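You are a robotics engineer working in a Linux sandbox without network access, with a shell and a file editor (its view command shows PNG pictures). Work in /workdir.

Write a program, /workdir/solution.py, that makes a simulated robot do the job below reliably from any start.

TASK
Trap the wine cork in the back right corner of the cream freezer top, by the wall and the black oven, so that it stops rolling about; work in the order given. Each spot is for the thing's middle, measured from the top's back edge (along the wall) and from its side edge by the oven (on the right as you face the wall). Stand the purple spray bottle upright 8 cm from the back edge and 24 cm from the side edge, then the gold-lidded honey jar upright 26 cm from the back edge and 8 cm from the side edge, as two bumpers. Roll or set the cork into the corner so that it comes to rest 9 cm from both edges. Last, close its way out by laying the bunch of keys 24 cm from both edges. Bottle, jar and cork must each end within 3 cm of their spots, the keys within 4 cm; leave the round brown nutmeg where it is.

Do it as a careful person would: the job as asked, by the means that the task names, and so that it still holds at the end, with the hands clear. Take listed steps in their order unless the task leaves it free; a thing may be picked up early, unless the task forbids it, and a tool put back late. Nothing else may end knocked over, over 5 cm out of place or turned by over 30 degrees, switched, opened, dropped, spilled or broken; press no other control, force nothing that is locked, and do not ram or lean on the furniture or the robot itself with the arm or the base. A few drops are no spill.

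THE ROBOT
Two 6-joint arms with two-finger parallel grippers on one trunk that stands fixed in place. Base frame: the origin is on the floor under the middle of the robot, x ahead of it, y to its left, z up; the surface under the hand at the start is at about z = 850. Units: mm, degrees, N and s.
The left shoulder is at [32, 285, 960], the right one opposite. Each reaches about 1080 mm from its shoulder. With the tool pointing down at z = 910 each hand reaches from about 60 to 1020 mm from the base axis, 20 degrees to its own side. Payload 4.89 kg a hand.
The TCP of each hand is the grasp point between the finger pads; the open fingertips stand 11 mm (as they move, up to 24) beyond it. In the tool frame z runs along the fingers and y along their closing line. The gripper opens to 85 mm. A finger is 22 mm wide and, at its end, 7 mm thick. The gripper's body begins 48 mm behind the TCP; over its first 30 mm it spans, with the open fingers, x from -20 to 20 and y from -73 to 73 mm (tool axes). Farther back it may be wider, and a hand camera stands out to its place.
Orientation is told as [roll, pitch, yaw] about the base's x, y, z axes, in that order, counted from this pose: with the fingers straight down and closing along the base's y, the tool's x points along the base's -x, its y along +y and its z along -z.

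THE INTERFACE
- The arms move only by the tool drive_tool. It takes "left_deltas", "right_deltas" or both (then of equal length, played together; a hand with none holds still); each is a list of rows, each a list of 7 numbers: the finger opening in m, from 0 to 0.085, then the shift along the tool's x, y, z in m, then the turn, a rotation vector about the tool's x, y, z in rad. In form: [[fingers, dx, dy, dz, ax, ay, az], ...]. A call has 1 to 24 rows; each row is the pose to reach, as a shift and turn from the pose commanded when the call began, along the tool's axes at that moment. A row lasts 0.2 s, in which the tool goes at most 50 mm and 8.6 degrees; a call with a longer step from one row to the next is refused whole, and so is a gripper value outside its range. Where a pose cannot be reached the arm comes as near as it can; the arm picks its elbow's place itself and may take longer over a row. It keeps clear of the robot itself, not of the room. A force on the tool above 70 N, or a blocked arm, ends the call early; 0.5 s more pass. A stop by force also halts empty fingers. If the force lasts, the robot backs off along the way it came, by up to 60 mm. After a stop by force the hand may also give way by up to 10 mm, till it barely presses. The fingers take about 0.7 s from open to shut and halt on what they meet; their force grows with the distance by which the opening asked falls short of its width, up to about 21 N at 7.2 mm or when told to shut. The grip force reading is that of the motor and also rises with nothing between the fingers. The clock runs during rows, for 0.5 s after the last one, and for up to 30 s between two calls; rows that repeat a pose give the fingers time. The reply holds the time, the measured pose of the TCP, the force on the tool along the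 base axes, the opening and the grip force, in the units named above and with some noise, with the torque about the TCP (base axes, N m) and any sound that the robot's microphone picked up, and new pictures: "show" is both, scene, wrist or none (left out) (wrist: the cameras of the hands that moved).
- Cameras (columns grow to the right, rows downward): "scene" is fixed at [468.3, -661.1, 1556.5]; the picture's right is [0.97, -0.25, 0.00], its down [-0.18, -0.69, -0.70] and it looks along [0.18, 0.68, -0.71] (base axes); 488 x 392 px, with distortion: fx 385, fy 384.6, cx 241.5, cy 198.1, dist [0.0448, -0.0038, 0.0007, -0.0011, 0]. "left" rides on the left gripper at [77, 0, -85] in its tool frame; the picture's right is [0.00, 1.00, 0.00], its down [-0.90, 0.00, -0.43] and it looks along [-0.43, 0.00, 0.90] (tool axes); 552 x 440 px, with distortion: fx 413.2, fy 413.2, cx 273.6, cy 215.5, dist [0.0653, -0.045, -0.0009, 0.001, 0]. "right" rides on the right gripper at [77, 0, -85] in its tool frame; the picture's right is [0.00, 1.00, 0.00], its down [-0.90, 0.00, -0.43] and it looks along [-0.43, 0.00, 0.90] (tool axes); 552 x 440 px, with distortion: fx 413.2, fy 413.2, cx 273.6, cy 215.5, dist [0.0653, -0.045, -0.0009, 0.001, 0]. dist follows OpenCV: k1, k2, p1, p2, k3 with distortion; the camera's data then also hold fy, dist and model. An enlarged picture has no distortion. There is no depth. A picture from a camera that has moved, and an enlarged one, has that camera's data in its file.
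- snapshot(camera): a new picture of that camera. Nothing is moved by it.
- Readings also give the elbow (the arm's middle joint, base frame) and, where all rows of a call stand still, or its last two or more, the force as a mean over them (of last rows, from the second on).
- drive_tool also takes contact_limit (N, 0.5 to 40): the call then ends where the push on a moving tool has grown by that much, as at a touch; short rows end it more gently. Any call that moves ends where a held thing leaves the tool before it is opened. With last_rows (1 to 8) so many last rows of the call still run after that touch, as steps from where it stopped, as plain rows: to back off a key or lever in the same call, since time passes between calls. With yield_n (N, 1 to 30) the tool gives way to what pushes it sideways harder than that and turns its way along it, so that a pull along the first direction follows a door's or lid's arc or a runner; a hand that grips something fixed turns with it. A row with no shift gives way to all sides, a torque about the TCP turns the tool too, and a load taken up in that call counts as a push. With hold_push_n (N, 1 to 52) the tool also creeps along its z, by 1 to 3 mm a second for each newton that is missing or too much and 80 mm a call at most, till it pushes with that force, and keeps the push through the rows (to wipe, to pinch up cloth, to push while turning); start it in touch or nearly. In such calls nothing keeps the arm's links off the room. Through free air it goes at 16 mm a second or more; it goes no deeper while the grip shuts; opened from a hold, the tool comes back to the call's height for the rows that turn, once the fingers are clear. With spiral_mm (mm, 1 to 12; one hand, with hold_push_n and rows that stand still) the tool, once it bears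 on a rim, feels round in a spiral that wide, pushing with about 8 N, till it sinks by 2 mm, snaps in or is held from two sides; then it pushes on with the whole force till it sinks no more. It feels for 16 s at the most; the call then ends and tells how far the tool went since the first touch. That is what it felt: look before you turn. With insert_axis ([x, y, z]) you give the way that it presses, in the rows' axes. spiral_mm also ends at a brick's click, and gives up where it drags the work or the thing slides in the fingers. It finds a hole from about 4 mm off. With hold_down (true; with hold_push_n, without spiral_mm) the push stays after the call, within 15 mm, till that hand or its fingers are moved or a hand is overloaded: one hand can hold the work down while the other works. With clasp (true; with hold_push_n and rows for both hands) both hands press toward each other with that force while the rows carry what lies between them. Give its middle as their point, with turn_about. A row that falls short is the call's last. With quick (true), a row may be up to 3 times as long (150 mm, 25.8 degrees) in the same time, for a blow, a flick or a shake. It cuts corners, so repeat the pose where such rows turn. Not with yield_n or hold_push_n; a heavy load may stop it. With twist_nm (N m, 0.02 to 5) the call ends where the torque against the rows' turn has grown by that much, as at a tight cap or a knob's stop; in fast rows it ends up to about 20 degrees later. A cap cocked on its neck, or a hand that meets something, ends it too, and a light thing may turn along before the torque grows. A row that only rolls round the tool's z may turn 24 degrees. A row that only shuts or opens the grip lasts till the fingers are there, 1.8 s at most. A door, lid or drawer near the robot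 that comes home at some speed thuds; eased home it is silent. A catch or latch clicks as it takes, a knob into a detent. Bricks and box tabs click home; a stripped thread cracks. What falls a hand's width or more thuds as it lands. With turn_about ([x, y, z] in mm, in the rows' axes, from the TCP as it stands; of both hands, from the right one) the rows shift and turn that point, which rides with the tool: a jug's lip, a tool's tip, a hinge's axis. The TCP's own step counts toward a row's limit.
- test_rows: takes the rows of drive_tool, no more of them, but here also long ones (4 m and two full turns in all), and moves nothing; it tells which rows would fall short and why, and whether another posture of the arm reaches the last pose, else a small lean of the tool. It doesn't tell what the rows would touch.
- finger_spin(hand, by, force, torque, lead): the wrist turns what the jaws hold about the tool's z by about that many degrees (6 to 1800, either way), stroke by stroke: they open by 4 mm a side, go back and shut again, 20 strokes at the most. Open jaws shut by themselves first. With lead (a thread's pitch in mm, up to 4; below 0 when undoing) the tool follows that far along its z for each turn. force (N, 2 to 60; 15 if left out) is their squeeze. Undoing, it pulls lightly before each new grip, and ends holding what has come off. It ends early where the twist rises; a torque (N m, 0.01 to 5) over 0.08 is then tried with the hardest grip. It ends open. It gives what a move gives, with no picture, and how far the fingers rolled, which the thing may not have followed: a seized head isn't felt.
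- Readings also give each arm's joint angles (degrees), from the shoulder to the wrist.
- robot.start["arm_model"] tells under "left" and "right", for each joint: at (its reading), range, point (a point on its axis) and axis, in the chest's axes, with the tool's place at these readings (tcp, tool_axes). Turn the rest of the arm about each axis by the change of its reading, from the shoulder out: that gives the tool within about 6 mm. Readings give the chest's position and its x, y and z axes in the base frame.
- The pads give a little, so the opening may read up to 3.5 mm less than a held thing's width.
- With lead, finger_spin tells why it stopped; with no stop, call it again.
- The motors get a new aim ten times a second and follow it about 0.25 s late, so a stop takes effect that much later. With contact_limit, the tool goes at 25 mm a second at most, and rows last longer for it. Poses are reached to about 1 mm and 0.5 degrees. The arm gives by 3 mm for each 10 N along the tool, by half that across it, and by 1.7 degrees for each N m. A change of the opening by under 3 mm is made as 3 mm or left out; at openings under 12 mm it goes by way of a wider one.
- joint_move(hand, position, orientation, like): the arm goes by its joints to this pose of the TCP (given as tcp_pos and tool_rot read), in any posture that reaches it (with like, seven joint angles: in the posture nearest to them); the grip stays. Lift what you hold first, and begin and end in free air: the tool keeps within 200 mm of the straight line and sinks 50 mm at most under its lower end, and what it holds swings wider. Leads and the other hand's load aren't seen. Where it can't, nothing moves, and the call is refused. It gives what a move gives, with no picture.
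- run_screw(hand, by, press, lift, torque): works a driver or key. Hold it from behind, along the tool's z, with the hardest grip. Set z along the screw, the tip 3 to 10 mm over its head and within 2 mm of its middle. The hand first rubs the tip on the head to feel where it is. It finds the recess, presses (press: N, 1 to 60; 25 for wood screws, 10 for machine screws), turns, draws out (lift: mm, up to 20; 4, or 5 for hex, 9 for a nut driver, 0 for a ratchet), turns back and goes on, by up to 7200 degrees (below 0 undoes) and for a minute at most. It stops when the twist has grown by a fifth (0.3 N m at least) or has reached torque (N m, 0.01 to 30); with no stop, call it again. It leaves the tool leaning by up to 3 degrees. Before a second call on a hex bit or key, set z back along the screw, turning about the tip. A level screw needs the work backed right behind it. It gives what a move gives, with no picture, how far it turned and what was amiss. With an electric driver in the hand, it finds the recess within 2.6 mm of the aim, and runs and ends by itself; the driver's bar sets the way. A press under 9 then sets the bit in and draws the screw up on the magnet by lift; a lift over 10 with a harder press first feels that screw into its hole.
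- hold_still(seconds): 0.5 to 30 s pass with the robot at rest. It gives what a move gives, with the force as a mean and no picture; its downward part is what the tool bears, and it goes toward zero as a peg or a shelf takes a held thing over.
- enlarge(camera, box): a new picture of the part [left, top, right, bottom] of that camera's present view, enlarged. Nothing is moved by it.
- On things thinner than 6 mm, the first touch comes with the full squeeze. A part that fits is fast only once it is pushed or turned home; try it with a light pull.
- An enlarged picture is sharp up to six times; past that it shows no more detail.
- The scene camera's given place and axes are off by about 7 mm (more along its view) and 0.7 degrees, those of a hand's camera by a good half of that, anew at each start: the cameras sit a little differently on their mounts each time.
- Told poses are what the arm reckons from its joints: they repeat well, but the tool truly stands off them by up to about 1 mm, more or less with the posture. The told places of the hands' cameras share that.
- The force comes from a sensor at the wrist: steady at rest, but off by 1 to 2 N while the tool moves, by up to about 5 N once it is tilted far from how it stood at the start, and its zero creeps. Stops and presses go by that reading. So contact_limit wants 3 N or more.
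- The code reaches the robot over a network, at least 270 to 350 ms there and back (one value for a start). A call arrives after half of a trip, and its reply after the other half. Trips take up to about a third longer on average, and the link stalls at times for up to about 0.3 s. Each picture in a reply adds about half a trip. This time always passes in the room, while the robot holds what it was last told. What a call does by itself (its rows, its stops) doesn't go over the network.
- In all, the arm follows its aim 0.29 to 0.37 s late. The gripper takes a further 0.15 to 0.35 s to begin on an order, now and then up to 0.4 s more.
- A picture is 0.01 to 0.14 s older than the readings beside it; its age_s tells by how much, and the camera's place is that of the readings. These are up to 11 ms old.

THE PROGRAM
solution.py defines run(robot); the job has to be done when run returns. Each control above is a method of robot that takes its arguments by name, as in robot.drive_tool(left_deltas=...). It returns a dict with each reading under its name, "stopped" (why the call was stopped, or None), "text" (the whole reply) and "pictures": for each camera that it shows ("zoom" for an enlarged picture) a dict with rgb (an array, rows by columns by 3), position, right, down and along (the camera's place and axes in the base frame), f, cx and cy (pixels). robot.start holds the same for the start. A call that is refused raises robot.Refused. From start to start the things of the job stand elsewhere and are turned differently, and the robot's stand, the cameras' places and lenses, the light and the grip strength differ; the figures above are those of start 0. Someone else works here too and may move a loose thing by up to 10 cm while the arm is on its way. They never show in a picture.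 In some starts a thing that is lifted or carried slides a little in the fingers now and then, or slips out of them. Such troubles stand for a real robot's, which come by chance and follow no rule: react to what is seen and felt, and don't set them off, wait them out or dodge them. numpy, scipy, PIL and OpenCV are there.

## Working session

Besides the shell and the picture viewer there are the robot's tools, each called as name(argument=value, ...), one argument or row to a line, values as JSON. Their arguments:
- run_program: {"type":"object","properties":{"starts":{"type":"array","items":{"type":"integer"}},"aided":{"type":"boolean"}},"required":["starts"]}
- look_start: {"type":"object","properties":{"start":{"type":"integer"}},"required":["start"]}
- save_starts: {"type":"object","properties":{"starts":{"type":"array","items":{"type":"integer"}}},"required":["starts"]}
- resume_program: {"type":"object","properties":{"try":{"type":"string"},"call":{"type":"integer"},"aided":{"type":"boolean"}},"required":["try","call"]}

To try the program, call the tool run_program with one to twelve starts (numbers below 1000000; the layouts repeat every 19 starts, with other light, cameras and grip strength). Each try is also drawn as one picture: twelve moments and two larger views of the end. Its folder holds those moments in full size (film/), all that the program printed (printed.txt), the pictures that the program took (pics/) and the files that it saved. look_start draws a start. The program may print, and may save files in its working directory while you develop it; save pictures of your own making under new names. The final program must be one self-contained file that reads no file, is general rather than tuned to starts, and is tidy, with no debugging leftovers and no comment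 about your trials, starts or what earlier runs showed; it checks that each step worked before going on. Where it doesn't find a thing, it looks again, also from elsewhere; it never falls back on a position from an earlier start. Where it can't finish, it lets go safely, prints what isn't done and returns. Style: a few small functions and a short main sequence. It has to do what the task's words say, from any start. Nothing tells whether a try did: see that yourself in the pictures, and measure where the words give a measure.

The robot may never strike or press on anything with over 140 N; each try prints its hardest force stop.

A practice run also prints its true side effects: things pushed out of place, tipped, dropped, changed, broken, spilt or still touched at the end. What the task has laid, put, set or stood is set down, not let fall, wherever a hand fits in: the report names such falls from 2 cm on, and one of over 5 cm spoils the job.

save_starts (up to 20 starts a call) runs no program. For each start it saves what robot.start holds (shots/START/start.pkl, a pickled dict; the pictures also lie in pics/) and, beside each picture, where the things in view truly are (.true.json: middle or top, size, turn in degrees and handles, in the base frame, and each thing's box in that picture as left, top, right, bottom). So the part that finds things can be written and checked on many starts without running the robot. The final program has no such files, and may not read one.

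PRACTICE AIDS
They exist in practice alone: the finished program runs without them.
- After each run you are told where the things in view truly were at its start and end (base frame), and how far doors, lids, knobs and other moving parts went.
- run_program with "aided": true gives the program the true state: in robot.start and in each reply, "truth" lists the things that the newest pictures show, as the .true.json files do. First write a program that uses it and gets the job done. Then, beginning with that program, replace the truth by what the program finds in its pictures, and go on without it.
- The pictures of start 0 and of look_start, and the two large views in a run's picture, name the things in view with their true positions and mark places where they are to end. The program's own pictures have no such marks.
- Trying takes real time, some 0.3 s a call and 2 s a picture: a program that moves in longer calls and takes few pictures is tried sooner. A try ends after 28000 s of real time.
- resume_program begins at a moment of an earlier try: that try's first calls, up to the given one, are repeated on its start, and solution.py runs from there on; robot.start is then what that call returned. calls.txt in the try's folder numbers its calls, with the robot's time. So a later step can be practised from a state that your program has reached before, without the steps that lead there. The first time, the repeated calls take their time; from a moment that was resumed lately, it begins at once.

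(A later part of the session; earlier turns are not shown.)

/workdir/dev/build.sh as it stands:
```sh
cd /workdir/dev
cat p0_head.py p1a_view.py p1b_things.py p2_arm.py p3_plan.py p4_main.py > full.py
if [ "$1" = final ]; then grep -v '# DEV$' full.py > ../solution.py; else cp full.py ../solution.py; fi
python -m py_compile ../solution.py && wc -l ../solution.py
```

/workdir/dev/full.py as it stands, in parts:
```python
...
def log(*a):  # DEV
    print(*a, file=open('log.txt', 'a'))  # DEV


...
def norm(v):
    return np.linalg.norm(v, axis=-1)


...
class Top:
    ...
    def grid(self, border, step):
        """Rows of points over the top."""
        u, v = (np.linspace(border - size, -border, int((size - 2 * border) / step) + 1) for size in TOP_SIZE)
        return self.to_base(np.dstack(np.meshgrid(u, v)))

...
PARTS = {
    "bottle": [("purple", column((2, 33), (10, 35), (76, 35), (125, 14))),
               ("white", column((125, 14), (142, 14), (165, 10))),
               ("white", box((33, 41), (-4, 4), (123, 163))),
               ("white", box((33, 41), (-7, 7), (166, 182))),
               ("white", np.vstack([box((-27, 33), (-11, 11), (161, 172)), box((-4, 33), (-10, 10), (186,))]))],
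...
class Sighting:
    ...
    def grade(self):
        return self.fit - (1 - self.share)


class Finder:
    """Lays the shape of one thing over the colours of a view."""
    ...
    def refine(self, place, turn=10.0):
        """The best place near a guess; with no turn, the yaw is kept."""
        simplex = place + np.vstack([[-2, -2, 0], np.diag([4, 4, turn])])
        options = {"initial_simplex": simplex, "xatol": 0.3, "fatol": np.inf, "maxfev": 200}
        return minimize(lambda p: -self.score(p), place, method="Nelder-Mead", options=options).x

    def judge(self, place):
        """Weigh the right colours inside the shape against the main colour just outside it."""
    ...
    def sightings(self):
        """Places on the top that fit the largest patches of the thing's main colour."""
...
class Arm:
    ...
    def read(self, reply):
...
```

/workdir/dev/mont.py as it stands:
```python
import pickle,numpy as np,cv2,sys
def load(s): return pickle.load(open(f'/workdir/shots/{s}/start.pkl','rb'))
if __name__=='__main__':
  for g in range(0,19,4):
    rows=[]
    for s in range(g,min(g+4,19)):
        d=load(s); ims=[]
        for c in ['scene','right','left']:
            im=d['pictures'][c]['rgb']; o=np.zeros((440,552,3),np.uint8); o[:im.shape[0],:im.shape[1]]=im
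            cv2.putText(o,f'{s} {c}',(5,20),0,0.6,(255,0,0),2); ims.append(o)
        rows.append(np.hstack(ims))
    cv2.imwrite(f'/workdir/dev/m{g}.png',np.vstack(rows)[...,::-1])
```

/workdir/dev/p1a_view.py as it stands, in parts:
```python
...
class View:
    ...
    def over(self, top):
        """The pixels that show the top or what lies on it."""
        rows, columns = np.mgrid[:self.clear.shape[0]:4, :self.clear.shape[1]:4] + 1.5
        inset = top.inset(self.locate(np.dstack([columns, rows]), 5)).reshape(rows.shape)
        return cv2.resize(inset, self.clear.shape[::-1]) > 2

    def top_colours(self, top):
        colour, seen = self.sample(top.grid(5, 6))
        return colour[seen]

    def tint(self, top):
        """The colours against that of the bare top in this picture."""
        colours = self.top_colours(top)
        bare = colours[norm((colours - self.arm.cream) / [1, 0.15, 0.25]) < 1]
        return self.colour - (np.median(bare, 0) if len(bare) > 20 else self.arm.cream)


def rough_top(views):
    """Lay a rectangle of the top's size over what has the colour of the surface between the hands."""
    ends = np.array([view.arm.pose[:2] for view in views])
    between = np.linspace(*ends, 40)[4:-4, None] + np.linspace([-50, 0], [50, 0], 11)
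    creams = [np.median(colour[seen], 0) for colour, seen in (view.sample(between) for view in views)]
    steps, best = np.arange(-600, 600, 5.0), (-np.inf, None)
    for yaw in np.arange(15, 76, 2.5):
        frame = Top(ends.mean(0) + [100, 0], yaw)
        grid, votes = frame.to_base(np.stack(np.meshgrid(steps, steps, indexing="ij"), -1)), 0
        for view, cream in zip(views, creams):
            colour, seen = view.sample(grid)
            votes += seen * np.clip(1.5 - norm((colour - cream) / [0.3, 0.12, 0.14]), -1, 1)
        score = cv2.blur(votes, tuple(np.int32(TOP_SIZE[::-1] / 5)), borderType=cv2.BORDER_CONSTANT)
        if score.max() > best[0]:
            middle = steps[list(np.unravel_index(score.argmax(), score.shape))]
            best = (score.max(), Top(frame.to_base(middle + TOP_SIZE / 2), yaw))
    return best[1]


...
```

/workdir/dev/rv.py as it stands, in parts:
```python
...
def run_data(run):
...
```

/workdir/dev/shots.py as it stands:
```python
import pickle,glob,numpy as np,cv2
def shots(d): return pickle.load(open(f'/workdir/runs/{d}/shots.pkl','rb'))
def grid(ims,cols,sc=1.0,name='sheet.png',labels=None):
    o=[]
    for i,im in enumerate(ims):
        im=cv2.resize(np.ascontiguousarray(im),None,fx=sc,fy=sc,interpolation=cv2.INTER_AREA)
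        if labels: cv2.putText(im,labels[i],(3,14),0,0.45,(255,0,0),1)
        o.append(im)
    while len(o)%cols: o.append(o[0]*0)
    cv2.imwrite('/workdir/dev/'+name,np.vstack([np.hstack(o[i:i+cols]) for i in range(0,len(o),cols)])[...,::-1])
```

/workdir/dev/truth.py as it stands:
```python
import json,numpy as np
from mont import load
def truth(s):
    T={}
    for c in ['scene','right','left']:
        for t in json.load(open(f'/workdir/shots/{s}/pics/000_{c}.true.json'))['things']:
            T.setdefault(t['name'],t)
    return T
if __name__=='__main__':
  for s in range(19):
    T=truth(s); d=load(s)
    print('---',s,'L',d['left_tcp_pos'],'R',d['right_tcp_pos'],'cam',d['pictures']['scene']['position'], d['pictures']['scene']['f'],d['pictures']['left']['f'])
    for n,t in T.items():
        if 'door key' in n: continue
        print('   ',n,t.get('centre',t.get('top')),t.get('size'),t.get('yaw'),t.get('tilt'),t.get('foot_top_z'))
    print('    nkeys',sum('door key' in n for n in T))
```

```bash
cd /workdir/runs; grep -n "FORCED" 010_start17/log.txt; awk '/^plan/{f=1} f' 010_start17/log.txt | cut -c1-165 | head -150
```

```text
1:FORCED 2
plan keys left cost 27 grip 0 [710. 205. 876. -90.   0.] [ 534. -134.  876.  -85.    0.] vias 1 of 64
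right 23 [ 421.6 -331.5 1208.5    0.1    0.2] w 85.2 ff 0.1 F [-0.2, -0.1, -0.5] T [0.02, -0.02, -0.01] stop None t 101.8
left 16 [709.3 203.9 963.8 -89.6  -0.2] w 85.2 ff 0.0 F [-0.1, 0.4, 0.2] T [-0.06, -0.02, 0.0] stop None t 105.9
view 13 left
    confirm keys [-3.5  1.3] fit 0.89 share 1.00
left 6 [707.5 206.4 910.9 -89.6   0.2] w 52.4 ff 0.1 F [0.1, 0.2, 0.3] T [-0.02, 0.02, 0.01] stop None t 108.6
view 14 left
    confirm keys [ 0.2 -0.3] fit 0.86 share 0.89
left 8 [706.4 206.3 874.9 -89.6   0.2] w 52.4 ff 0.1 F [0.0, 0.2, 0.2] T [-0.04, 0.0, 0.01] stop None t 111.7
view 15 left
    confirm keys [ 0.4 -0. ] fit 0.76 share 0.77
left 4 [706.4 206.3 875.  -89.6   0.2] w 52.4 ff 0.1 F [0.2, 0.1, 0.0] T [-0.01, 0.03, 0.01] stop None t 114.0
left 3 [706.3 206.4 875.1 -89.6   0. ] w 28.1 ff 34.7 F [0.0, 0.5, 0.5] T [-0.06, 0.0, 0.01] stop None t 116.2
left 3 [706.8 205.6 903.6 -89.6   0. ] w 28.1 ff 34.9 F [0.3, 0.4, -1.5] T [-0.02, 0.04, -0.01] stop None t 117.8
left 15 [672.  177.8 904.2 -85.5  -0.3] w 0.0 ff 27.6 F [0.1, 0.4, 0.3] T [-0.05, 0.02, 0.0] stop stopped in row 5 (left hand): the held thing left the tool; the com
left 3 [671.9 177.7 904.3 -85.5  -0.3] w 52.4 ff 0.1 F [0.3, 0.5, 0.0] T [-0.05, 0.05, 0.0] stop None t 122.5
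left 8 [671.9 177.5 994.  -85.5  -0.3] w 52.4 ff 0.1 F [-0.3, -0.2, -0.7] T [0.02, -0.04, -0.01] stop None t 125.1
TROUBLE the left arm stopped: stopped in row 5 (left hand): the held thing left the tool; the commanded pose is now the measured one
left 12 [ 721.8  -21.3 1157.  -135.   -25.1] w 85.2 ff 0.0 F [-0.5, -0.8, 1.3] T [0.02, 0.05, 0.0] stop None t 128.5
view 16 left
    bottle [738.   -0.3  94.7] uv [-206. -250.] fit 0.63 share 1.00
    keys [663.5 169.8  90.5] uv [-138. -423.] fit 0.82 share 1.00
OTHER MOVED keys [675. 147.  94.] [664. 170.  90.]
OFF bottle 132.5
plan bottle left cost 45 grip 0 [ 738.   -0. 1020.  -85.   10.] [ 839.   86. 1020.   15.   10.] vias 0 of 728
left 12 [ 736.4   14.9 1108.7  -85.3   10.4] w 85.2 ff 0.0 F [-0.3, 0.1, -0.3] T [-0.01, -0.07, 0.03] stop None t 133.9
view 17 left
    confirm bottle [ 1.5 -0.5] fit 0.59 share 1.00
left 6 [ 739.4    5.7 1054.7  -85.3    9.8] w 70.4 ff 0.0 F [0.0, 0.4, 0.0] T [-0.04, -0.02, 0.03] stop None t 136.6
view 18 left
    confirm bottle [0.2 0.9] fit 0.50 share 1.00
left 8 [ 739.9   -1.  1019.4  -85.3   10.2] w 70.4 ff 0.0 F [-0.1, 0.1, -0.1] T [-0.02, -0.04, 0.02] stop None t 139.7
view 19 left
    confirm bottle [-0.   0.5] fit 0.49 share 1.00
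left 4 [ 739.9   -1.  1019.7  -85.3   10.3] w 70.4 ff 0.1 F [0.1, 0.2, -0.1] T [-0.03, -0.03, 0.01] stop None t 142.0
left 3 [ 740.    -0.9 1019.7  -85.3   10.3] w 22.0 ff 34.4 F [0.4, 0.6, -0.4] T [-0.09, -0.02, 0.0] stop None t 144.4
left 3 [ 739.2   -0.9 1047.9  -85.3    9.8] w 22.0 ff 34.5 F [-0.1, 0.4, -3.6] T [-0.07, -0.04, -0.01] stop None t 146.0
left 4 [ 739.3   -0.9 1048.2  -85.3    9.8] w 22.0 ff 34.7 F [0.0, 0.4, -3.1] T [-0.07, -0.02, -0.01] stop None t 147.8
left 15 [ 768.3   24.6 1049.5  -56.4    9.8] w 22.0 ff 35.0 F [-0.4, 0.5, -2.4] T [-0.05, -0.04, 0.02] stop stopped in row 11 (left hand): the force on the tool chan
left 14 [ 768.3   24.6 1049.6  -56.5    9.9] w 22.0 ff 34.7 F [-0.1, 0.2, -2.8] T [-0.03, -0.03, 0.02] stop stopped in row 3 (left hand): the force on the tool chang
left 3 [ 768.4   24.5 1049.8  -56.5    9.8] w 70.4 ff 0.0 F [-0.2, 0.5, -0.7] T [-0.07, -0.05, 0.01] stop None t 154.4
left 8 [ 759.5   37.7 1138.4  -56.5    9.7] w 70.4 ff 0.0 F [-0.1, -0.2, -0.9] T [0.03, -0.03, 0.0] stop None t 157.0
TROUBLE the left arm stopped: stopped in row 11 (left hand): the force on the tool changed by as much as was asked; the commanded pose now lies on the row's line, as
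left 16 [ 745.5    3.2 1157.2 -134.9  -25. ] w 85.2 ff 0.0 F [-0.7, -0.6, 0.8] T [0.03, 0.0, 0.02] stop None t 161.2
view 20 left
    bottle [768.5  16.4 123.8] uv [-173. -241.] fit 0.53 share 1.00
    keys [663.6 170.1  88.9] uv [-138. -423.] fit 0.82 share 1.00
    cork [ 720.7 -236.1    1. ] uv [-385.  -96.] fit 0.69 share 0.00
    nutmeg [ 710.4 -236.     4.9] uv [-393. -104.] fit 0.73 share 0.22
OFF bottle 98.7
plan bottle left cost 38 grip 0 [ 769.   16. 1020.  -56.   10.] [ 839.   86. 1020.   15.   10.] vias 0 of 628
left 16 [ 759.5   29.6 1108.3  -56.4    9.7] w 85.2 ff 0.0 F [-0.5, 0.0, -0.6] T [-0.01, -0.11, 0.01] stop None t 167.8
view 21 left
    confirm bottle [2.7 0.5] fit 0.65 share 1.00
left 6 [ 768.1   21.5 1055.1  -56.5   10.2] w 70.4 ff 0.0 F [-0.5, 0.2, -0.2] T [-0.03, -0.1, 0.02] stop None t 170.5
view 22 left
    confirm bottle [-0.2 -0.2] fit 0.56 share 1.00
left 8 [ 771.6   16.3 1020.3  -56.1   10.1] w 70.4 ff 0.1 F [-0.4, 0.0, -0.2] T [-0.01, -0.06, 0.01] stop None t 173.6
view 23 left
    confirm bottle [0.1 0.8] fit 0.53 share 1.00
left 4 [ 771.4   16.3 1020.3  -56.1   10.1] w 70.4 ff 0.1 F [0.0, 0.0, 0.2] T [-0.01, 0.0, 0.02] stop None t 175.9
left 3 [ 771.5   16.4 1020.4  -56.1   10.1] w 22.0 ff 34.7 F [-0.1, 0.5, 0.1] T [-0.05, -0.04, 0.0] stop None t 178.3
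left 3 [ 771.1   17.3 1047.3  -56.1   10.1] w 22.0 ff 35.0 F [0.2, 0.1, -3.3] T [-0.02, 0.0, -0.03] stop None t 179.9
left 4 [ 771.2   17.3 1047.5  -56.1   10.1] w 22.0 ff 34.3 F [0.1, 0.1, -3.2] T [-0.03, -0.01, -0.02] stop None t 181.6
left 22 [ 839.1   85.3 1049.1   14.9   10.1] w 22.0 ff 35.0 F [-0.1, -0.6, -2.3] T [0.07, -0.03, 0.01] stop None t 187.0
left 14 [ 839.1   85.6 1019.9   14.8   10.1] w 22.0 ff 34.8 F [-0.3, -0.1, -1.6] T [-0.02, 0.0, 0.01] stop stopped in row 14 (left hand): the force on the tool chang
left 3 [ 838.3   85.4 1020.4   14.8   10.2] w 70.8 ff 0.1 F [-0.1, -0.2, 0.5] T [0.03, 0.0, 0.0] stop None t 193.0
left 8 [ 822.6   81.  1108.9   14.8   10.2] w 70.8 ff 0.0 F [0.4, -0.1, -0.5] T [0.02, 0.06, 0.01] stop None t 195.6
left 24 [ 811.5  101.6 1156.9  149.9  -24.9] w 85.2 ff 0.0 F [-0.9, -0.7, -1.0] T [0.05, -0.18, 0.06] stop None t 201.4
view 24 left
    bottle [835.1  86.8 195. ] uv [ -76. -243.] fit 0.73 share 1.00
    keys [662.7 171.8  91.1] uv [-137. -425.] fit 0.86 share 0.84
OFF bottle 3.5
left 13 [ 576.9  174.6 1180.1   78.5    2.5] w 85.2 ff 0.1 F [0.5, 0.3, 0.0] T [-0.03, 0.07, 0.03] stop None t 207.0
left 13 [ 421.   330.3 1211.1    0.    -0.4] w 85.2 ff 0.0 F [0.8, 0.1, -0.1] T [0.0, 0.1, 0.0] stop None t 210.6
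right 12 [ 377.1  -30.  1069.9    0.2  -25. ] w 85.2 ff 0.1 F [0.6, -0.5, 0.2] T [0.07, 0.02, -0.05] stop None t 213.9
view 25 right
    bottle [357.7   2.4 230.6] uv [-473. -522.] fit -0.26 share 0.98
    jar [348.1 -28.1   1.7] uv [-501. -507.] fit 0.97 share 1.00
OFF jar 493.3
plan jar right cost 11 grip 0 [348. -28. 945.   2.   5.] [ 825. -154.  945.    5.    5.] vias 0 of 1916
right 8 [ 340.3  -28.  1034.8    1.3    4.8] w 85.2 ff 0.2 F [-0.1, 0.0, -0.3] T [0.01, -0.01, -0.01] stop None t 217.8
view 26 right
    confirm jar [-1.2 -0.1] fit 0.97 share 1.00
right 6 [344.1 -29.  979.6   1.8   5.3] w 85.2 ff 0.0 F [-0.4, -0.4, 0.3] T [0.03, -0.04, 0.01] stop None t 220.4
view 27 right
    confirm jar [-0.4  0.1] fit 0.93 share 1.00
right 7 [347.  -27.5 945.8   1.8   4.7] w 85.2 ff 0.1 F [-0.4, -0.6, 0.1] T [0.07, -0.04, 0.01] stop None t 223.4
view 28 right
    confirm jar [-0.5 -0.3] fit 0.67 share 0.69
right 4 [346.9 -27.5 945.7   1.8   4.7] w 85.2 ff 0.0 F [-0.7, 0.0, 0.1] T [-0.01, -0.09, 0.0] stop None t 225.7
right 3 [346.8 -27.4 946.1   1.8   4.8] w 60.0 ff 34.9 F [0.8, -0.2, 2.5] T [-0.06, 0.04, -0.02] stop None t 228.5
right 3 [346.8 -29.  971.9   1.8   5.1] w 60.0 ff 34.3 F [0.1, -0.4, -6.2] T [0.04, 0.03, -0.02] stop None t 230.1
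right 4 [346.9 -29.  971.9   1.8   5.1] w 60.0 ff 34.1 F [0.3, -0.3, -6.1] T [0.04, 0.04, -0.02] stop None t 231.8
right 18 [536.5 -78.3 972.5   2.8   5. ] w 60.0 ff 34.4 F [0.0, -0.7, -5.8] T [0.1, 0.0, -0.01] stop stopped in row 16 (right hand): the force on the tool changed by
right 13 [536.5 -78.5 950.7   2.8   4.9] w 60.0 ff 34.6 F [-0.2, 0.2, -4.4] T [-0.03, 0.0, 0.0] stop stopped in row 11 (right hand): the force on the tool changed by
right 3 [536.6 -78.5 950.8   2.8   4.9] w 85.2 ff 0.1 F [-0.1, -0.2, 0.0] T [0.01, 0.0, 0.01] stop None t 246.2
right 8 [ 528.2  -78.5 1039.8    2.8    4.9] w 85.2 ff 0.1 F [-0.3, -0.4, -0.6] T [0.05, -0.03, -0.03] stop None t 248.8
TROUBLE the right arm stopped: stopped in row 16 (right hand): the force on the tool changed by as much as was asked; the commanded pose now lies on the row's line, 
right 22 [ 818.3   61.1 1157.8 -119.9  -24.6] w 85.2 ff 0.2 F [0.3, -1.1, -0.6] T [0.18, 0.02, 0.02] stop None t 254.2
view 29 right
    bottle [840.9  85.1 194.8] uv [ -73. -238.] fit 0.69 share 1.00
    keys [669.4 170.3  89.8] uv [-134. -419.] fit 0.81 share 0.93
OFF bottle 2.5
right 12 [ 520.3 -107.5 1069.  -120.   -25.4] w 85.2 ff 0.0 F [-0.1, -0.5, -0.7] T [0.12, 0.01, -0.02] stop None t 259.1
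view 30 right
    jar [539.1 -79.1   3.2] uv [-402. -336.] fit 0.98 share 1.00
    cork [ 423.7 -180.1    2.2] uv [-555. -346.] fit 0.66 share 0.92
    nutmeg [ 428.  -180.6   12.7] uv [-553. -343.] fit -0.08 share 1.00
OFF jar 295.6
plan jar right cost 11 grip 0 [539. -79. 945.   3.   5.] [ 825. -154.  945.    5.    5.] vias 0 of 1832
right 22 [ 530.7  -79.7 1034.9    3.3    4.9] w 85.2 ff 0.1 F [0.0, 0.0, 0.3] T [0.01, 0.01, -0.02] stop None t 265.3
view 31 right
    confirm jar [-3.1  2.5] fit 0.96 share 1.00
right 6 [533.1 -76.3 980.2   3.3   4.9] w 85.2 ff 0.0 F [-0.2, 0.3, 0.6] T [-0.04, -0.02, 0.0] stop None t 268.0
view 32 right
    confirm jar [-0.1  0.4] fit 0.93 share 1.00
right 8 [536.2 -76.7 944.8   3.3   4.9] w 85.2 ff 0.1 F [-0.2, 0.3, 0.2] T [-0.05, -0.03, 0.0] stop None t 271.1
view 33 right
    confirm jar [0.4 0.1] fit 0.74 share 0.67
right 4 [536.2 -76.6 944.9   3.3   4.9] w 85.2 ff 0.1 F [-0.2, -0.1, 0.7] T [0.01, -0.01, -0.01] stop None t 273.4
right 3 [536.2 -76.6 945.1   3.3   4.9] w 60.0 ff 34.4 F [-0.8, 0.9, 0.3] T [-0.04, -0.13, 0.0] stop None t 276.2
right 3 [535.9 -77.1 972.3   2.9   4.8] w 61.6 ff 33.7 F [0.0, 0.0, -6.0] T [-0.05, 0.01, -0.03] stop None t 278.4
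right 4 [535.9 -77.1 972.3   2.9   4.8] w 61.6 ff 33.6 F [0.1, 0.1, -5.7] T [-0.05, 0.03, -0.04] stop None t 280.2
right 23 [574.1 -86.6 972.9   3.4   5.2] w 18.8 ff 1.6 F [0.2, -0.1, 0.2] T [0.03, 0.03, -0.01] stop stopped in row 5 (right hand): the force on the tool changed by 
right 3 [573.9 -87.  973.2   3.4   5.3] w 85.2 ff 0.1 F [0.0, -0.1, 0.1] T [0.02, 0.02, -0.03] stop None t 285.6
right 8 [ 565.6  -87.2 1062.9    3.4    5.3] w 85.2 ff 0.0 F [-0.1, -0.1, -0.5] T [-0.01, 0.0, -0.03] stop None t 288.2
TROUBLE the right arm stopped: stopped in row 5 (right hand): the force on the tool changed by as much as was asked; the commanded pose now lies on the row's line, a
right 22 [ 825.8   57.1 1156.  -120.   -24.8] w 85.2 ff 0.1 F [0.2, -0.4, -0.2] T [0.05, 0.04, -0.01] stop None t 293.6
view 34 right
    bottle [840.8  85.3 194.8] uv [ -73. -238.] fit 0.74 share 1.00
    keys [669.2 170.4  89.9] uv [-134. -420.] fit 0.80 share 0.92
OFF bottle 2.3
right 12 [ 557.9 -113.3 1071.2 -120.   -25.3] w 85.2 ff 0.1 F [0.5, -0.5, 0.0] T [0.1, 0.09, 0.02] stop None t 298.9
view 35 right
    jar [581.8 -96.4   6.5] uv [-384. -293.] fit -0.50 share 1.00
    cork [616.6 -31.2 168.1] uv [-314. -315.] fit 0.30 share 1.00
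    nutmeg [612.1 -28.6  11.3] uv [-315. -320.] fit 0.04 share 1.00
right 21 [ 419.7 -328.9 1211.3    0.    -0. ] w 85.2 ff 0.0 F [0.4, 0.2, -0.3] T [-0.02, 0.06, -0.02] stop None t 305.8
left 15 [ 631.   -29.4 1045.5   44.9  -50. ] w 85.2 ff 0.1 F [0.0, 2.0, -0.6] T [-0.19, -0.05, 0.17] stop None t 309.7
view 36 left
    jar [ 580.  -111.1   13.5] uv [-396. -284.] fit -0.60 share 1.00
    cork [ 418.7 -177.3  185.3] uv [-557. -352.] fit 0.47 share 1.00
    nutmeg [ 711.2 -232.1   16.3] uv [-389. -106.] fit 0.82 share 0.67
left 9 [ 415.7  -21.2 1070.7   45.2  -24.9] w 85.2 ff 0.1 F [1.0, 1.7, -0.7] T [-0.2, 0.14, 0.03] stop None t 314.3
view 37 left
    cork [ 419.9 -177.4    4. ] uv [-556. -351.] fit 0.75 share 1.00
OTHER MOVED cork [322.   3.   4.] [ 420. -177.    4.]
left 8 [ 554.3  116.9 1070.    45.2  -25.2] w 85.2 ff 0.0 F [0.1, 1.1, -0.6] T [-0.16, -0.02, 0.05] stop None t 317.6
view 38 left
```

View /workdir/runs/010_start17/film.png

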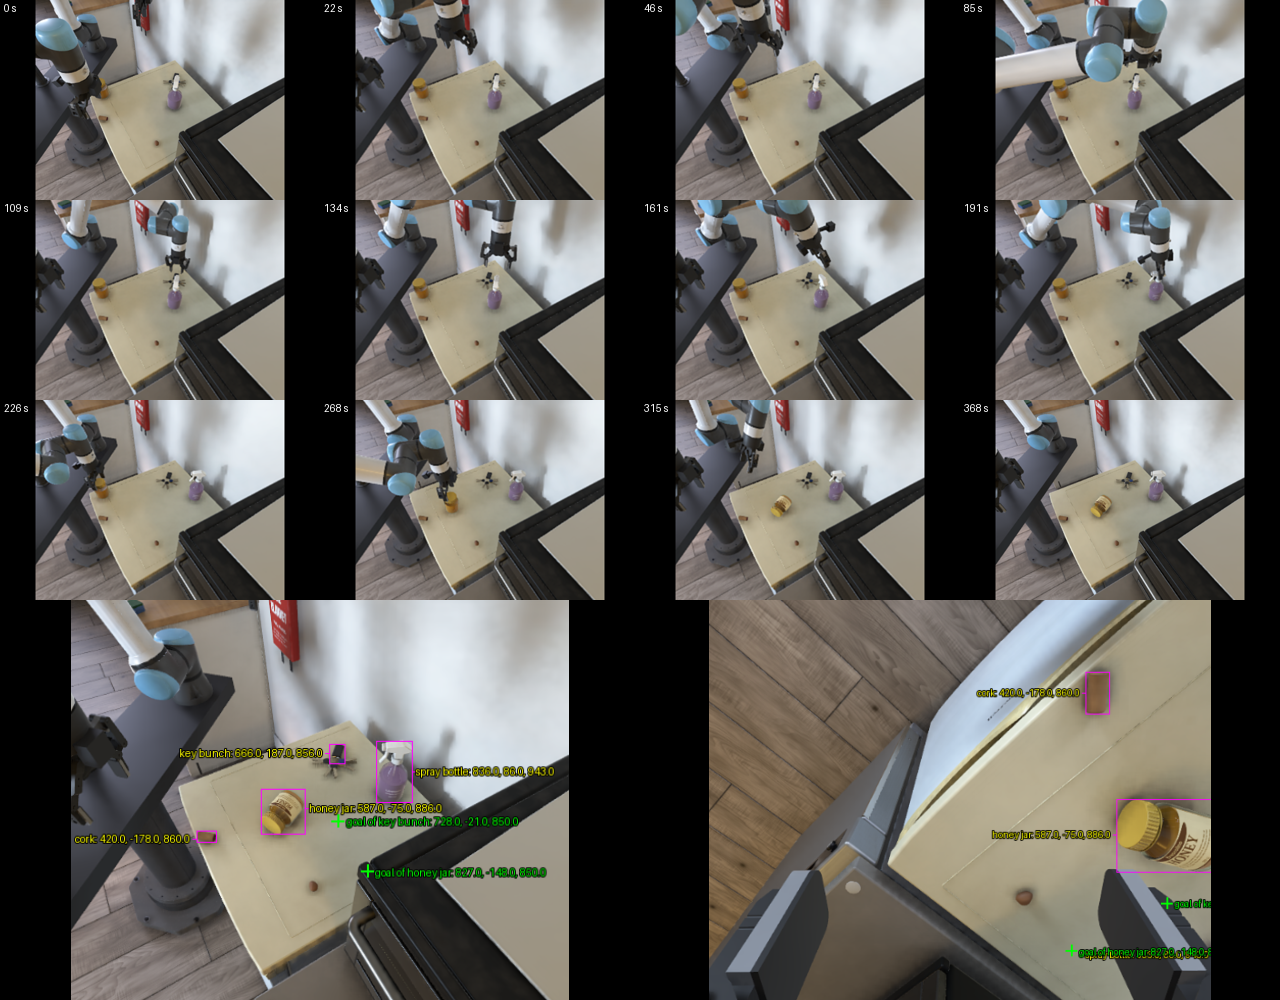

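```bash
cd /workdir/runs; grep -n "FORCED" 010_start16/log.txt; grep -n -m1 -A16 "^plan cork" 010_start16/log.txt | cut -c1-165; grep "confirm cork" 010_start16/log.txt | head -12; grep -n "plan cork\|confirm cork\|OFF cork" 010_start14/log.txt | cut -c1-150; cd ../dev; python - <<'E'
from truth import *
T=truth(0)
for k in ('honey jar','spray bottle','cork','key bunch'): print(k,T[k])
E
```

```text
1:FORCED 1
140:plan cork right cost 94 grip 0 [ 707. -168.  878.   73.   30.] [969.   5. 878.  15.  30.] vias 1 of 105
141-left 23 [ 421.   331.  1209.2   -0.2   -0.1] w 85.2 ff 0.0 F [-0.2, 0.2, 0.2] T [-0.03, -0.02, -0.02] stop None t 248.2
142-right 15 [ 694.6 -212.   955.1   72.8   30.1] w 85.2 ff 0.1 F [-1.2, -0.9, 1.2] T [0.03, -0.09, -0.09] stop None t 252.3
143-view 28 right
144-    confirm cork [-0.6 -4.3] fit 0.82 share 1.00
145-right 6 [ 701.4 -189.5  908.7   73.2   29.7] w 51.1 ff 0.0 F [-1.0, -0.9, 1.2] T [0.05, -0.09, -0.07] stop None t 255.2
146-view 29 right
147-    confirm cork [-0.4 -1.4] fit 0.69 share 1.00
148-right 8 [ 706.1 -171.8  878.1   73.2   30.2] w 51.1 ff 0.1 F [-1.2, -0.9, 0.9] T [0.06, -0.1, -0.09] stop None t 258.3
149-view 30 right
150-    confirm cork [ -1.2 -17.4] fit 0.34 share 0.97
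151-right 8 [ 694.6 -211.6  956.    73.1   30.2] w 51.1 ff 0.0 F [-0.8, -0.6, 0.6] T [0.04, -0.05, -0.08] stop None t 261.5
152-TROUBLE the cork is no longer where it was
153-right 15 [ 418.3 -327.4 1210.4   -0.1    0.4] w 51.1 ff 0.1 F [-0.3, 0.1, 0.0] T [0.0, -0.02, -0.01] stop None t 265.5
154-left 13 [ 644.3  232.  1181.5   78.5  -12.8] w 85.2 ff 0.1 F [-0.4, -0.1, 0.8] T [0.05, -0.07, -0.01] stop None t 269.1
155-left 12 [ 849.2  139.5 1158.7  149.7  -25.3] w 85.2 ff 0.1 F [-0.1, -0.4, 0.3] T [0.1, 0.02, 0.04] stop None t 272.5
156-view 31 left
    confirm cork [-0.6 -4.3] fit 0.82 share 1.00
    confirm cork [-0.4 -1.4] fit 0.69 share 1.00
    confirm cork [ -1.2 -17.4] fit 0.34 share 0.97
    confirm cork [-0.9 -4.2] fit 0.82 share 1.00
    confirm cork [-0.3 -1.9] fit 0.69 share 1.00
    confirm cork [ -1.6 -18. ] fit 0.34 share 0.97
    confirm cork [-1.1 -3.7] fit 0.82 share 1.00
    confirm cork [-0.6 -2.3] fit 0.69 share 1.00
    confirm cork [ -1. -13.] fit 0.38 share 0.94
    confirm cork [-0.6 -4.3] fit 0.82 share 1.00
    confirm cork [-0.4 -1.8] fit 0.66 share 1.00
    confirm cork [ -1.3 -15.1] fit 0.35 share 0.94
89:plan cork right cost 545 grip 0 [ 536. -218.  877.  -83.   10.] [705. 249. 877.  15.  10.] vias 1 of 152
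92:    confirm cork [-1.7 -0.9] fit 0.70 share 1.00
95:    confirm cork [-0.3 -0.6] fit 0.81 share 1.00
98:    confirm cork [-0.1 -0.4] fit 0.91 share 1.00
154:OFF cork 411.2
155:plan cork right cost 595 grip 0 [703. 248. 878.  15.  20.] [972. -63. 878.  15.  20.] vias 1 of 19
158:    confirm cork [0.9 0.8] fit 0.92 share 1.00
161:    confirm cork [78.7 61.3] fit 0.00 share 0.14
185:OFF cork 411.4
186:plan cork right cost 586 grip 0 [663. 209. 878.  15.  20.] [972. -63. 878.  15.  20.] vias 1 of 31
190:    confirm cork [1.2 1.1] fit 0.91 share 1.00
193:    confirm cork [ 1.1 -0.2] fit 0.95 share 1.00
196:    confirm cork [1.6 0.6] fit 0.97 share 1.00
225:OFF cork 0.9
271:OFF cork 0.6
honey jar {'name': 'honey jar', 'centre': [553.0, -182.0, 900.0], 'size': [72.0, 72.0, 100.0], 'yaw': -147.0, 'tilt': 0, 'foot_top_z': [850.0, 950.0], 'box': [203, 225, 237, 278]}
spray bottle {'name': 'spray bottle', 'centre': [830.0, -195.0, 943.0], 'size': [79.0, 74.0, 185.0], 'yaw': -38.0, 'tilt': 0, 'foot_top_z': [850.0, 1035.0], 'box': [324, 181, 370, 255]}
cork {'name': 'cork', 'centre': [692.0, -106.0, 860.0], 'size': [21.0, 42.0, 21.0], 'yaw': 2.0, 'tilt': 0, 'foot_top_z': [850.0, 871.0], 'box': [263, 216, 277, 233]}
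key bunch {'name': 'key bunch', 'centre': [755.0, 177.0, 856.0], 'size': [85.0, 37.0, 12.0], 'yaw': -99.0, 'tilt': 0, 'foot_top_z': [850.0, 862.0], 'box': [256, 140, 268, 159]}
```

```bash
cd /workdir/dev; python rv.py 010_start16 cork 28 29 30
```

```text
(no output)
```

View /workdir/dev/sheet.png

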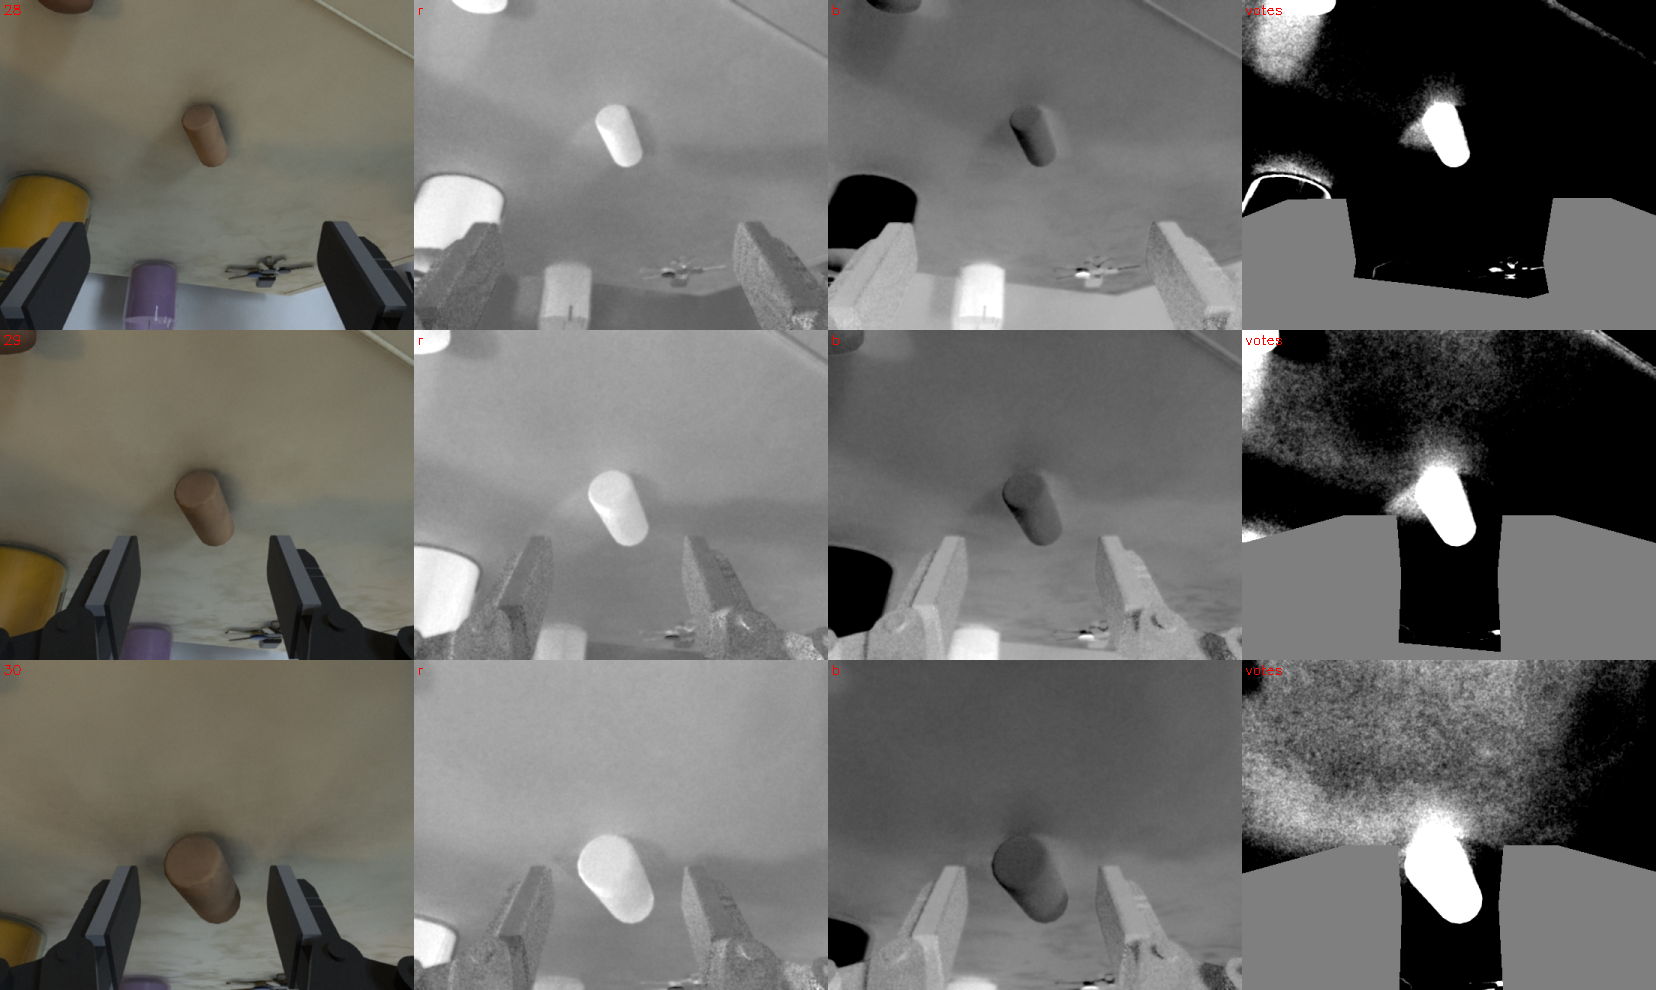

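```bash
cd /workdir/dev; cat > treplay.py <<'E'
"""replay the views of unaided runs: python treplay.py PART(0/1) [confirm|all]"""
from rv import *
R=[]
runs=sorted(os.path.basename(d) for d in glob.glob('/workdir/runs/0*_start*') if os.path.exists(d+'/views.pkl'))
if len(sys.argv)>3: runs=[r for r in runs if re.match(sys.argv[3],r)]
for run in runs[int(sys.argv[1])::2]:
    S,view,top=run_data(run); L=open(f'/workdir/runs/{run}/log.txt').read().split('\n')
    ev=[]; i=-1; seen={}; first={}
    for l in L:
        if l.startswith('view'): i=int(l.split()[1]); seen={}
        m=re.match(r'    (\w+) \[(.*?)\] uv.*fit (\S+) share (\S+)',l)
        if m:
            seen[m[1]]=np.array(m[2].split(),float)
            if i<=10 and m[1] not in first: first[m[1]]=seen[m[1]]
        if l.startswith('OFF') and l.split()[1] in seen: ev.append((i,'look',l.split()[1],seen[l.split()[1]]))
        if l.startswith('    confirm'): ev.append((i,'confirm',l.split()[1],l))
    P=dict(first); known={n:[first[n]]+[e[3] for e in ev if e[1]=='look' and e[2]==n] for n in first}
    if run=='010_start16': ev=ev[:40]
    for i,kind,n,x in ev:
        if kind=='look': P[n]=x
        if kind=='look' and sys.argv[2]=='confirm': continue
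        v=view(i)
        if kind=='confirm':
            f=Finder(v,n,top,P); s=f.judge(f.refine(P[n],turn=0)); old=np.array(re.findall(r'\[(.*?)\]',x)[0].split(),float)
            R.append(dict(run=run,i=i,kind=kind,name=n,shift=norm(s.place[:2]-P[n][:2]),fit=s.fit,old=norm(old),tilt=S[i]['pose'][4]))
            if norm(s.place[:2]-P[n][:2])<12: P[n]=s.place
        else:
            for m in PARTS:
                for s in Finder(v,m,top,P).sightings():
                    R.append(dict(run=run,i=i,kind=kind,name=m,wanted=m==n,grade=s.grade(),err=min(norm(s.place[:2]-k[:2]) for k in known[m])))
pickle.dump(R,open(f'/tmp/rep{sys.argv[1]}.pkl','wb'))
E
cat > treplay2.py <<'E'
import pickle,numpy as np
R=sum((pickle.load(open(f'/tmp/rep{k}.pkl','rb')) for k in (0,1)),[])
tag=lambda r:f"{r['run'][1:3]}_{r['run'][9:]}:{r['i']}"
for n in ('bottle','jar','keys','cork','nutmeg'):
    c=[r for r in R if r['name']==n and r['kind']=='confirm']; g=[r for r in c if r['old']<25]
    if c:
        print(n,'confirm',len(g),'fit pct',np.percentile([r['fit'] for r in g],[0,5,50]).round(2),'low',[(tag(r),round(float(r['fit']),2)) for r in sorted(g,key=lambda r:r['fit'])[:4]])
        print('    shift pct',np.percentile([r['shift'] for r in g],[50,95]).round(1),'high',[(tag(r),round(float(r['shift']),1)) for r in sorted(g,key=lambda r:-r['shift'])[:5]])
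        print('    moved',[(tag(r),round(r['shift']),round(float(r['fit']),2)) for r in c if r['old']>=25])
    l=[r for r in R if r['name']==n and r['kind']=='look']
    if l:
        best={}
        for r in l:
            if r['wanted'] and r['err']<10: best[tag(r)]=max(best.get(tag(r),-9),r['grade'])
        if best: print('    look',len(best),np.percentile(list(best.values()),[0,5,50]).round(2),[(k,round(float(best[k]),2)) for k in sorted(best,key=best.get)[:4]])
        print('    false',[(tag(r),round(float(r['grade']),2),round(r['err'])) for r in sorted([r for r in l if r['err']>15],key=lambda r:-r['grade'])[:5]])
E
sh build.sh; time (python treplay.py 0 all & python treplay.py 1 all; wait); python treplay2.py
```

```text
939 ../solution.py
bottle confirm 66 fit pct [0.43 0.5  0.68] low [('08_18:13', 0.43), ('10_17:19', 0.49), ('09_20:13', 0.49), ('10_17:18', 0.5)]
    shift pct [0.9 5.1] high [('09_34:11', 6.4), ('09_24:11', 5.7), ('09_26:13', 5.4), ('08_18:11', 5.2), ('09_20:11', 4.8)]
    moved []
    look 71 [0.36 0.45 0.64] [('09_25:10', 0.36), ('08_10:10', 0.43), ('09_34:10', 0.43), ('10_14:11', 0.45)]
    false [('09_20:32', 0.1, 18), ('10_14:40', 0.08, 15), ('09_23:28', 0.08, 16), ('08_3:24', 0.07, 17), ('09_19:32', 0.06, 18)]
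jar confirm 80 fit pct [0.44 0.7  0.93] low [('09_24:18', 0.44), ('09_24:17', 0.58), ('10_17:28', 0.66), ('09_19:18', 0.69)]
    shift pct [0.8 3.2] high [('10_17:31', 4.0), ('09_24:16', 3.6), ('08_10:16', 3.3), ('09_28:16', 3.3), ('08_3:16', 3.2)]
    moved [('09_30:17', 65, 0.91), ('08_18:17', 75, 0.9), ('09_23:17', 62, 0.91), ('09_25:17', 158, 0.0), ('09_34:21', 81, 0.75)]
    look 72 [0.88 0.91 0.96] [('09_34:47', 0.88), ('09_34:19', 0.89), ('09_34:23', 0.9), ('09_30:35', 0.91)]
    false [('09_31:33', 0.01, 19), ('08_10:45', -0.03, 22), ('09_26:30', -0.08, 27), ('09_26:30', -0.1, 28), ('09_26:33', -0.11, 19)]
keys confirm 60 fit pct [0.41 0.58 0.82] low [('09_34:44', 0.41), ('09_25:32', 0.42), ('09_32:42', 0.56), ('09_34:43', 0.59)]
    shift pct [0.9 3.2] high [('09_28:26', 5.9), ('09_26:26', 3.8), ('09_24:30', 3.6), ('09_21:26', 3.2), ('09_31:30', 3.1)]
    moved []
    look 52 [0.77 0.79 0.84] [('09_21:33', 0.77), ('09_21:29', 0.78), ('09_19:29', 0.79), ('09_20:29', 0.79)]
    false [('10_17:16', 0.82, 42), ('10_17:20', 0.81, 42), ('10_17:16', 0.81, 42), ('10_17:20', 0.8, 42), ('10_17:29', 0.74, 37)]
cork confirm 89 fit pct [0.3  0.35 0.85] low [('09_34:39', 0.3), ('10_16:36', 0.34), ('10_16:48', 0.34), ('10_16:30', 0.34)]
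    shift pct [ 0.8 10.7] high [('10_16:36', 18.1), ('10_16:42', 16.3), ('10_16:30', 15.7), ('10_16:48', 14.7), ('10_16:54', 14.0)]
    moved [('09_24:22', 59, 0.86), ('10_14:30', 100, 0.0)]
    look 66 [0.69 0.77 0.85] [('08_3:20', 0.69), ('09_31:20', 0.74), ('09_24:40', 0.74), ('09_24:28', 0.77)]
    false [('10_16:50', 0.58, 100), ('10_16:50', 0.58, 101), ('10_16:32', 0.56, 100), ('10_16:44', 0.56, 100), ('10_16:38', 0.55, 101)]
    false [('10_14:39', 0.31, 355), ('10_14:45', 0.23, 294), ('10_17:24', 0.05, 395), ('10_14:46', 0.05, 231), ('10_17:20', 0.02, 392)]
real	2m35.206s
user	4m41.147s
sys	0m0.910s
```

```bash
cd /workdir/dev; cp p1a_view.py /tmp/p1a_old.py; python - <<'E'
s=open('p1a_view.py').read()
a=s.index('    def tint(self, top):'); b=s.index('def rough_top')
s=s[:a]+'''    def tint(self, top):
        """The colours against that of the bare top in this picture; its redness is taken from nearby."""
        colours = self.top_colours(top)
        bare = colours[self.arm.is_cream(colours)]
        tint = self.colour - (np.median(bare, 0) if len(bare) > 20 else self.arm.cream)
        bare = np.float32(self.arm.is_cream(self.colour) & self.clear & self.over(top))
        tint[..., 1] -= cv2.blur(tint[..., 1] * bare, (151, 151)) / (cv2.blur(bare, (151, 151)) + 0.02)
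        return tint


'''+s[b:]
s=s.replace('self.arm.is_cream(','self.is_cream(').replace('''    def tint(self, top):''','''    def is_cream(self, colours):
        return norm((colours - self.arm.cream) / [1, 0.15, 0.25]) < 1

    def tint(self, top):''')
open('p1a_view.py','w').write(s)
E
sh build.sh; time (python treplay.py 0 all & python treplay.py 1 all; wait); python treplay2.py
```

```text
945 ../solution.py
bottle confirm 66 fit pct [0.4  0.5  0.67] low [('08_18:13', 0.4), ('09_20:13', 0.47), ('08_18:12', 0.49), ('10_17:19', 0.5)]
    shift pct [0.8 5.3] high [('09_34:11', 6.1), ('09_26:13', 5.8), ('09_24:11', 5.5), ('09_20:11', 5.3), ('08_18:11', 5.2)]
    moved []
    look 71 [0.38 0.44 0.64] [('09_25:10', 0.38), ('08_10:10', 0.41), ('09_34:10', 0.42), ('10_14:11', 0.43)]
    false [('09_20:32', 0.1, 18), ('09_23:28', 0.07, 17), ('08_3:24', 0.07, 17), ('10_14:40', 0.06, 17), ('09_24:40', 0.05, 17)]
jar confirm 80 fit pct [0.44 0.7  0.93] low [('09_24:18', 0.44), ('09_24:17', 0.58), ('10_17:28', 0.66), ('09_19:18', 0.69)]
    shift pct [0.8 3.2] high [('10_17:31', 4.0), ('09_24:16', 3.6), ('08_10:16', 3.3), ('09_28:16', 3.3), ('08_3:16', 3.2)]
    moved [('09_30:17', 65, 0.91), ('08_18:17', 75, 0.9), ('09_23:17', 62, 0.91), ('09_25:17', 158, 0.0), ('09_34:21', 81, 0.75)]
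    look 72 [0.88 0.91 0.96] [('09_34:47', 0.88), ('09_34:19', 0.89), ('09_34:23', 0.9), ('09_30:35', 0.91)]
    false [('09_31:33', 0.01, 19), ('08_10:45', -0.03, 22), ('09_26:30', -0.08, 27), ('09_26:30', -0.1, 28), ('09_26:33', -0.11, 19)]
keys confirm 60 fit pct [0.42 0.59 0.82] low [('09_34:44', 0.42), ('09_25:32', 0.42), ('09_32:42', 0.59), ('09_34:43', 0.59)]
    shift pct [0.9 3.4] high [('09_28:26', 5.9), ('09_26:26', 3.6), ('09_24:30', 3.6), ('09_31:30', 3.4), ('09_21:26', 3.2)]
    moved []
    look 52 [0.77 0.79 0.84] [('09_21:33', 0.77), ('09_21:29', 0.78), ('09_19:29', 0.79), ('09_20:29', 0.79)]
    false [('10_17:16', 0.82, 42), ('10_17:20', 0.82, 43), ('10_17:20', 0.81, 42), ('10_17:16', 0.81, 42), ('10_17:29', 0.74, 37)]
cork confirm 89 fit pct [-0.42  0.54  0.86] low [('09_34:39', -0.42), ('08_8:27', -0.02), ('09_30:27', 0.23), ('09_34:38', 0.25)]
    shift pct [0.8 3.7] high [('09_34:39', 6.0), ('09_34:33', 5.6), ('09_34:37', 5.2), ('09_24:21', 4.7), ('09_32:36', 3.9)]
    moved [('09_24:22', 58, 0.85), ('10_14:30', 100, 0.0)]
    look 66 [0.69 0.8  0.87] [('08_3:20', 0.69), ('09_24:40', 0.75), ('09_31:36', 0.79), ('09_21:20', 0.8)]
    false [('09_32:14', 0.35, 294), ('09_32:49', 0.34, 279), ('08_18:39', 0.3, 149), ('09_32:27', 0.29, 279), ('08_18:15', 0.22, 142)]
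    false [('10_14:39', 0.29, 355), ('10_14:47', 0.15, 291), ('09_34:45', -0.04, 351), ('10_14:46', -0.05, 231), ('10_14:45', -0.06, 286)]
real	2m44.023s
user	5m2.327s
sys	0m2.367s
```

```bash
cd /workdir/dev; cat > rv2.py <<'E'
from rv import *
name=sys.argv[1]; ims=[]; lab=[]
for a in sys.argv[2:]:
    run,i=a.split(':'); i=int(i); S,view,top=run_data(run)
    v=view(i); f=Finder(v,name,top,{}); t=v.tint(top)
    g=lambda a,lo,hi: np.dstack([np.uint8(np.clip((a-lo)/(hi-lo),0,1)*255)]*3)
    ims+=[S[i]['pic']['rgb'],g(v.colour[...,1]-v.arm.cream[1],-.1,.3),g(t[...,1],-.1,.3),g(v.is_cream(v.colour)*1.,0,1),g(f.votes[f.main+1],-1,1)]; lab+=[a,'r raw','r','cream','votes']
grid(ims,5,0.6,labels=lab)
E
python rv2.py cork 009_start34:39 008_start8:27 009_start30:27 010_start16:30
```

```text
(no output)
```

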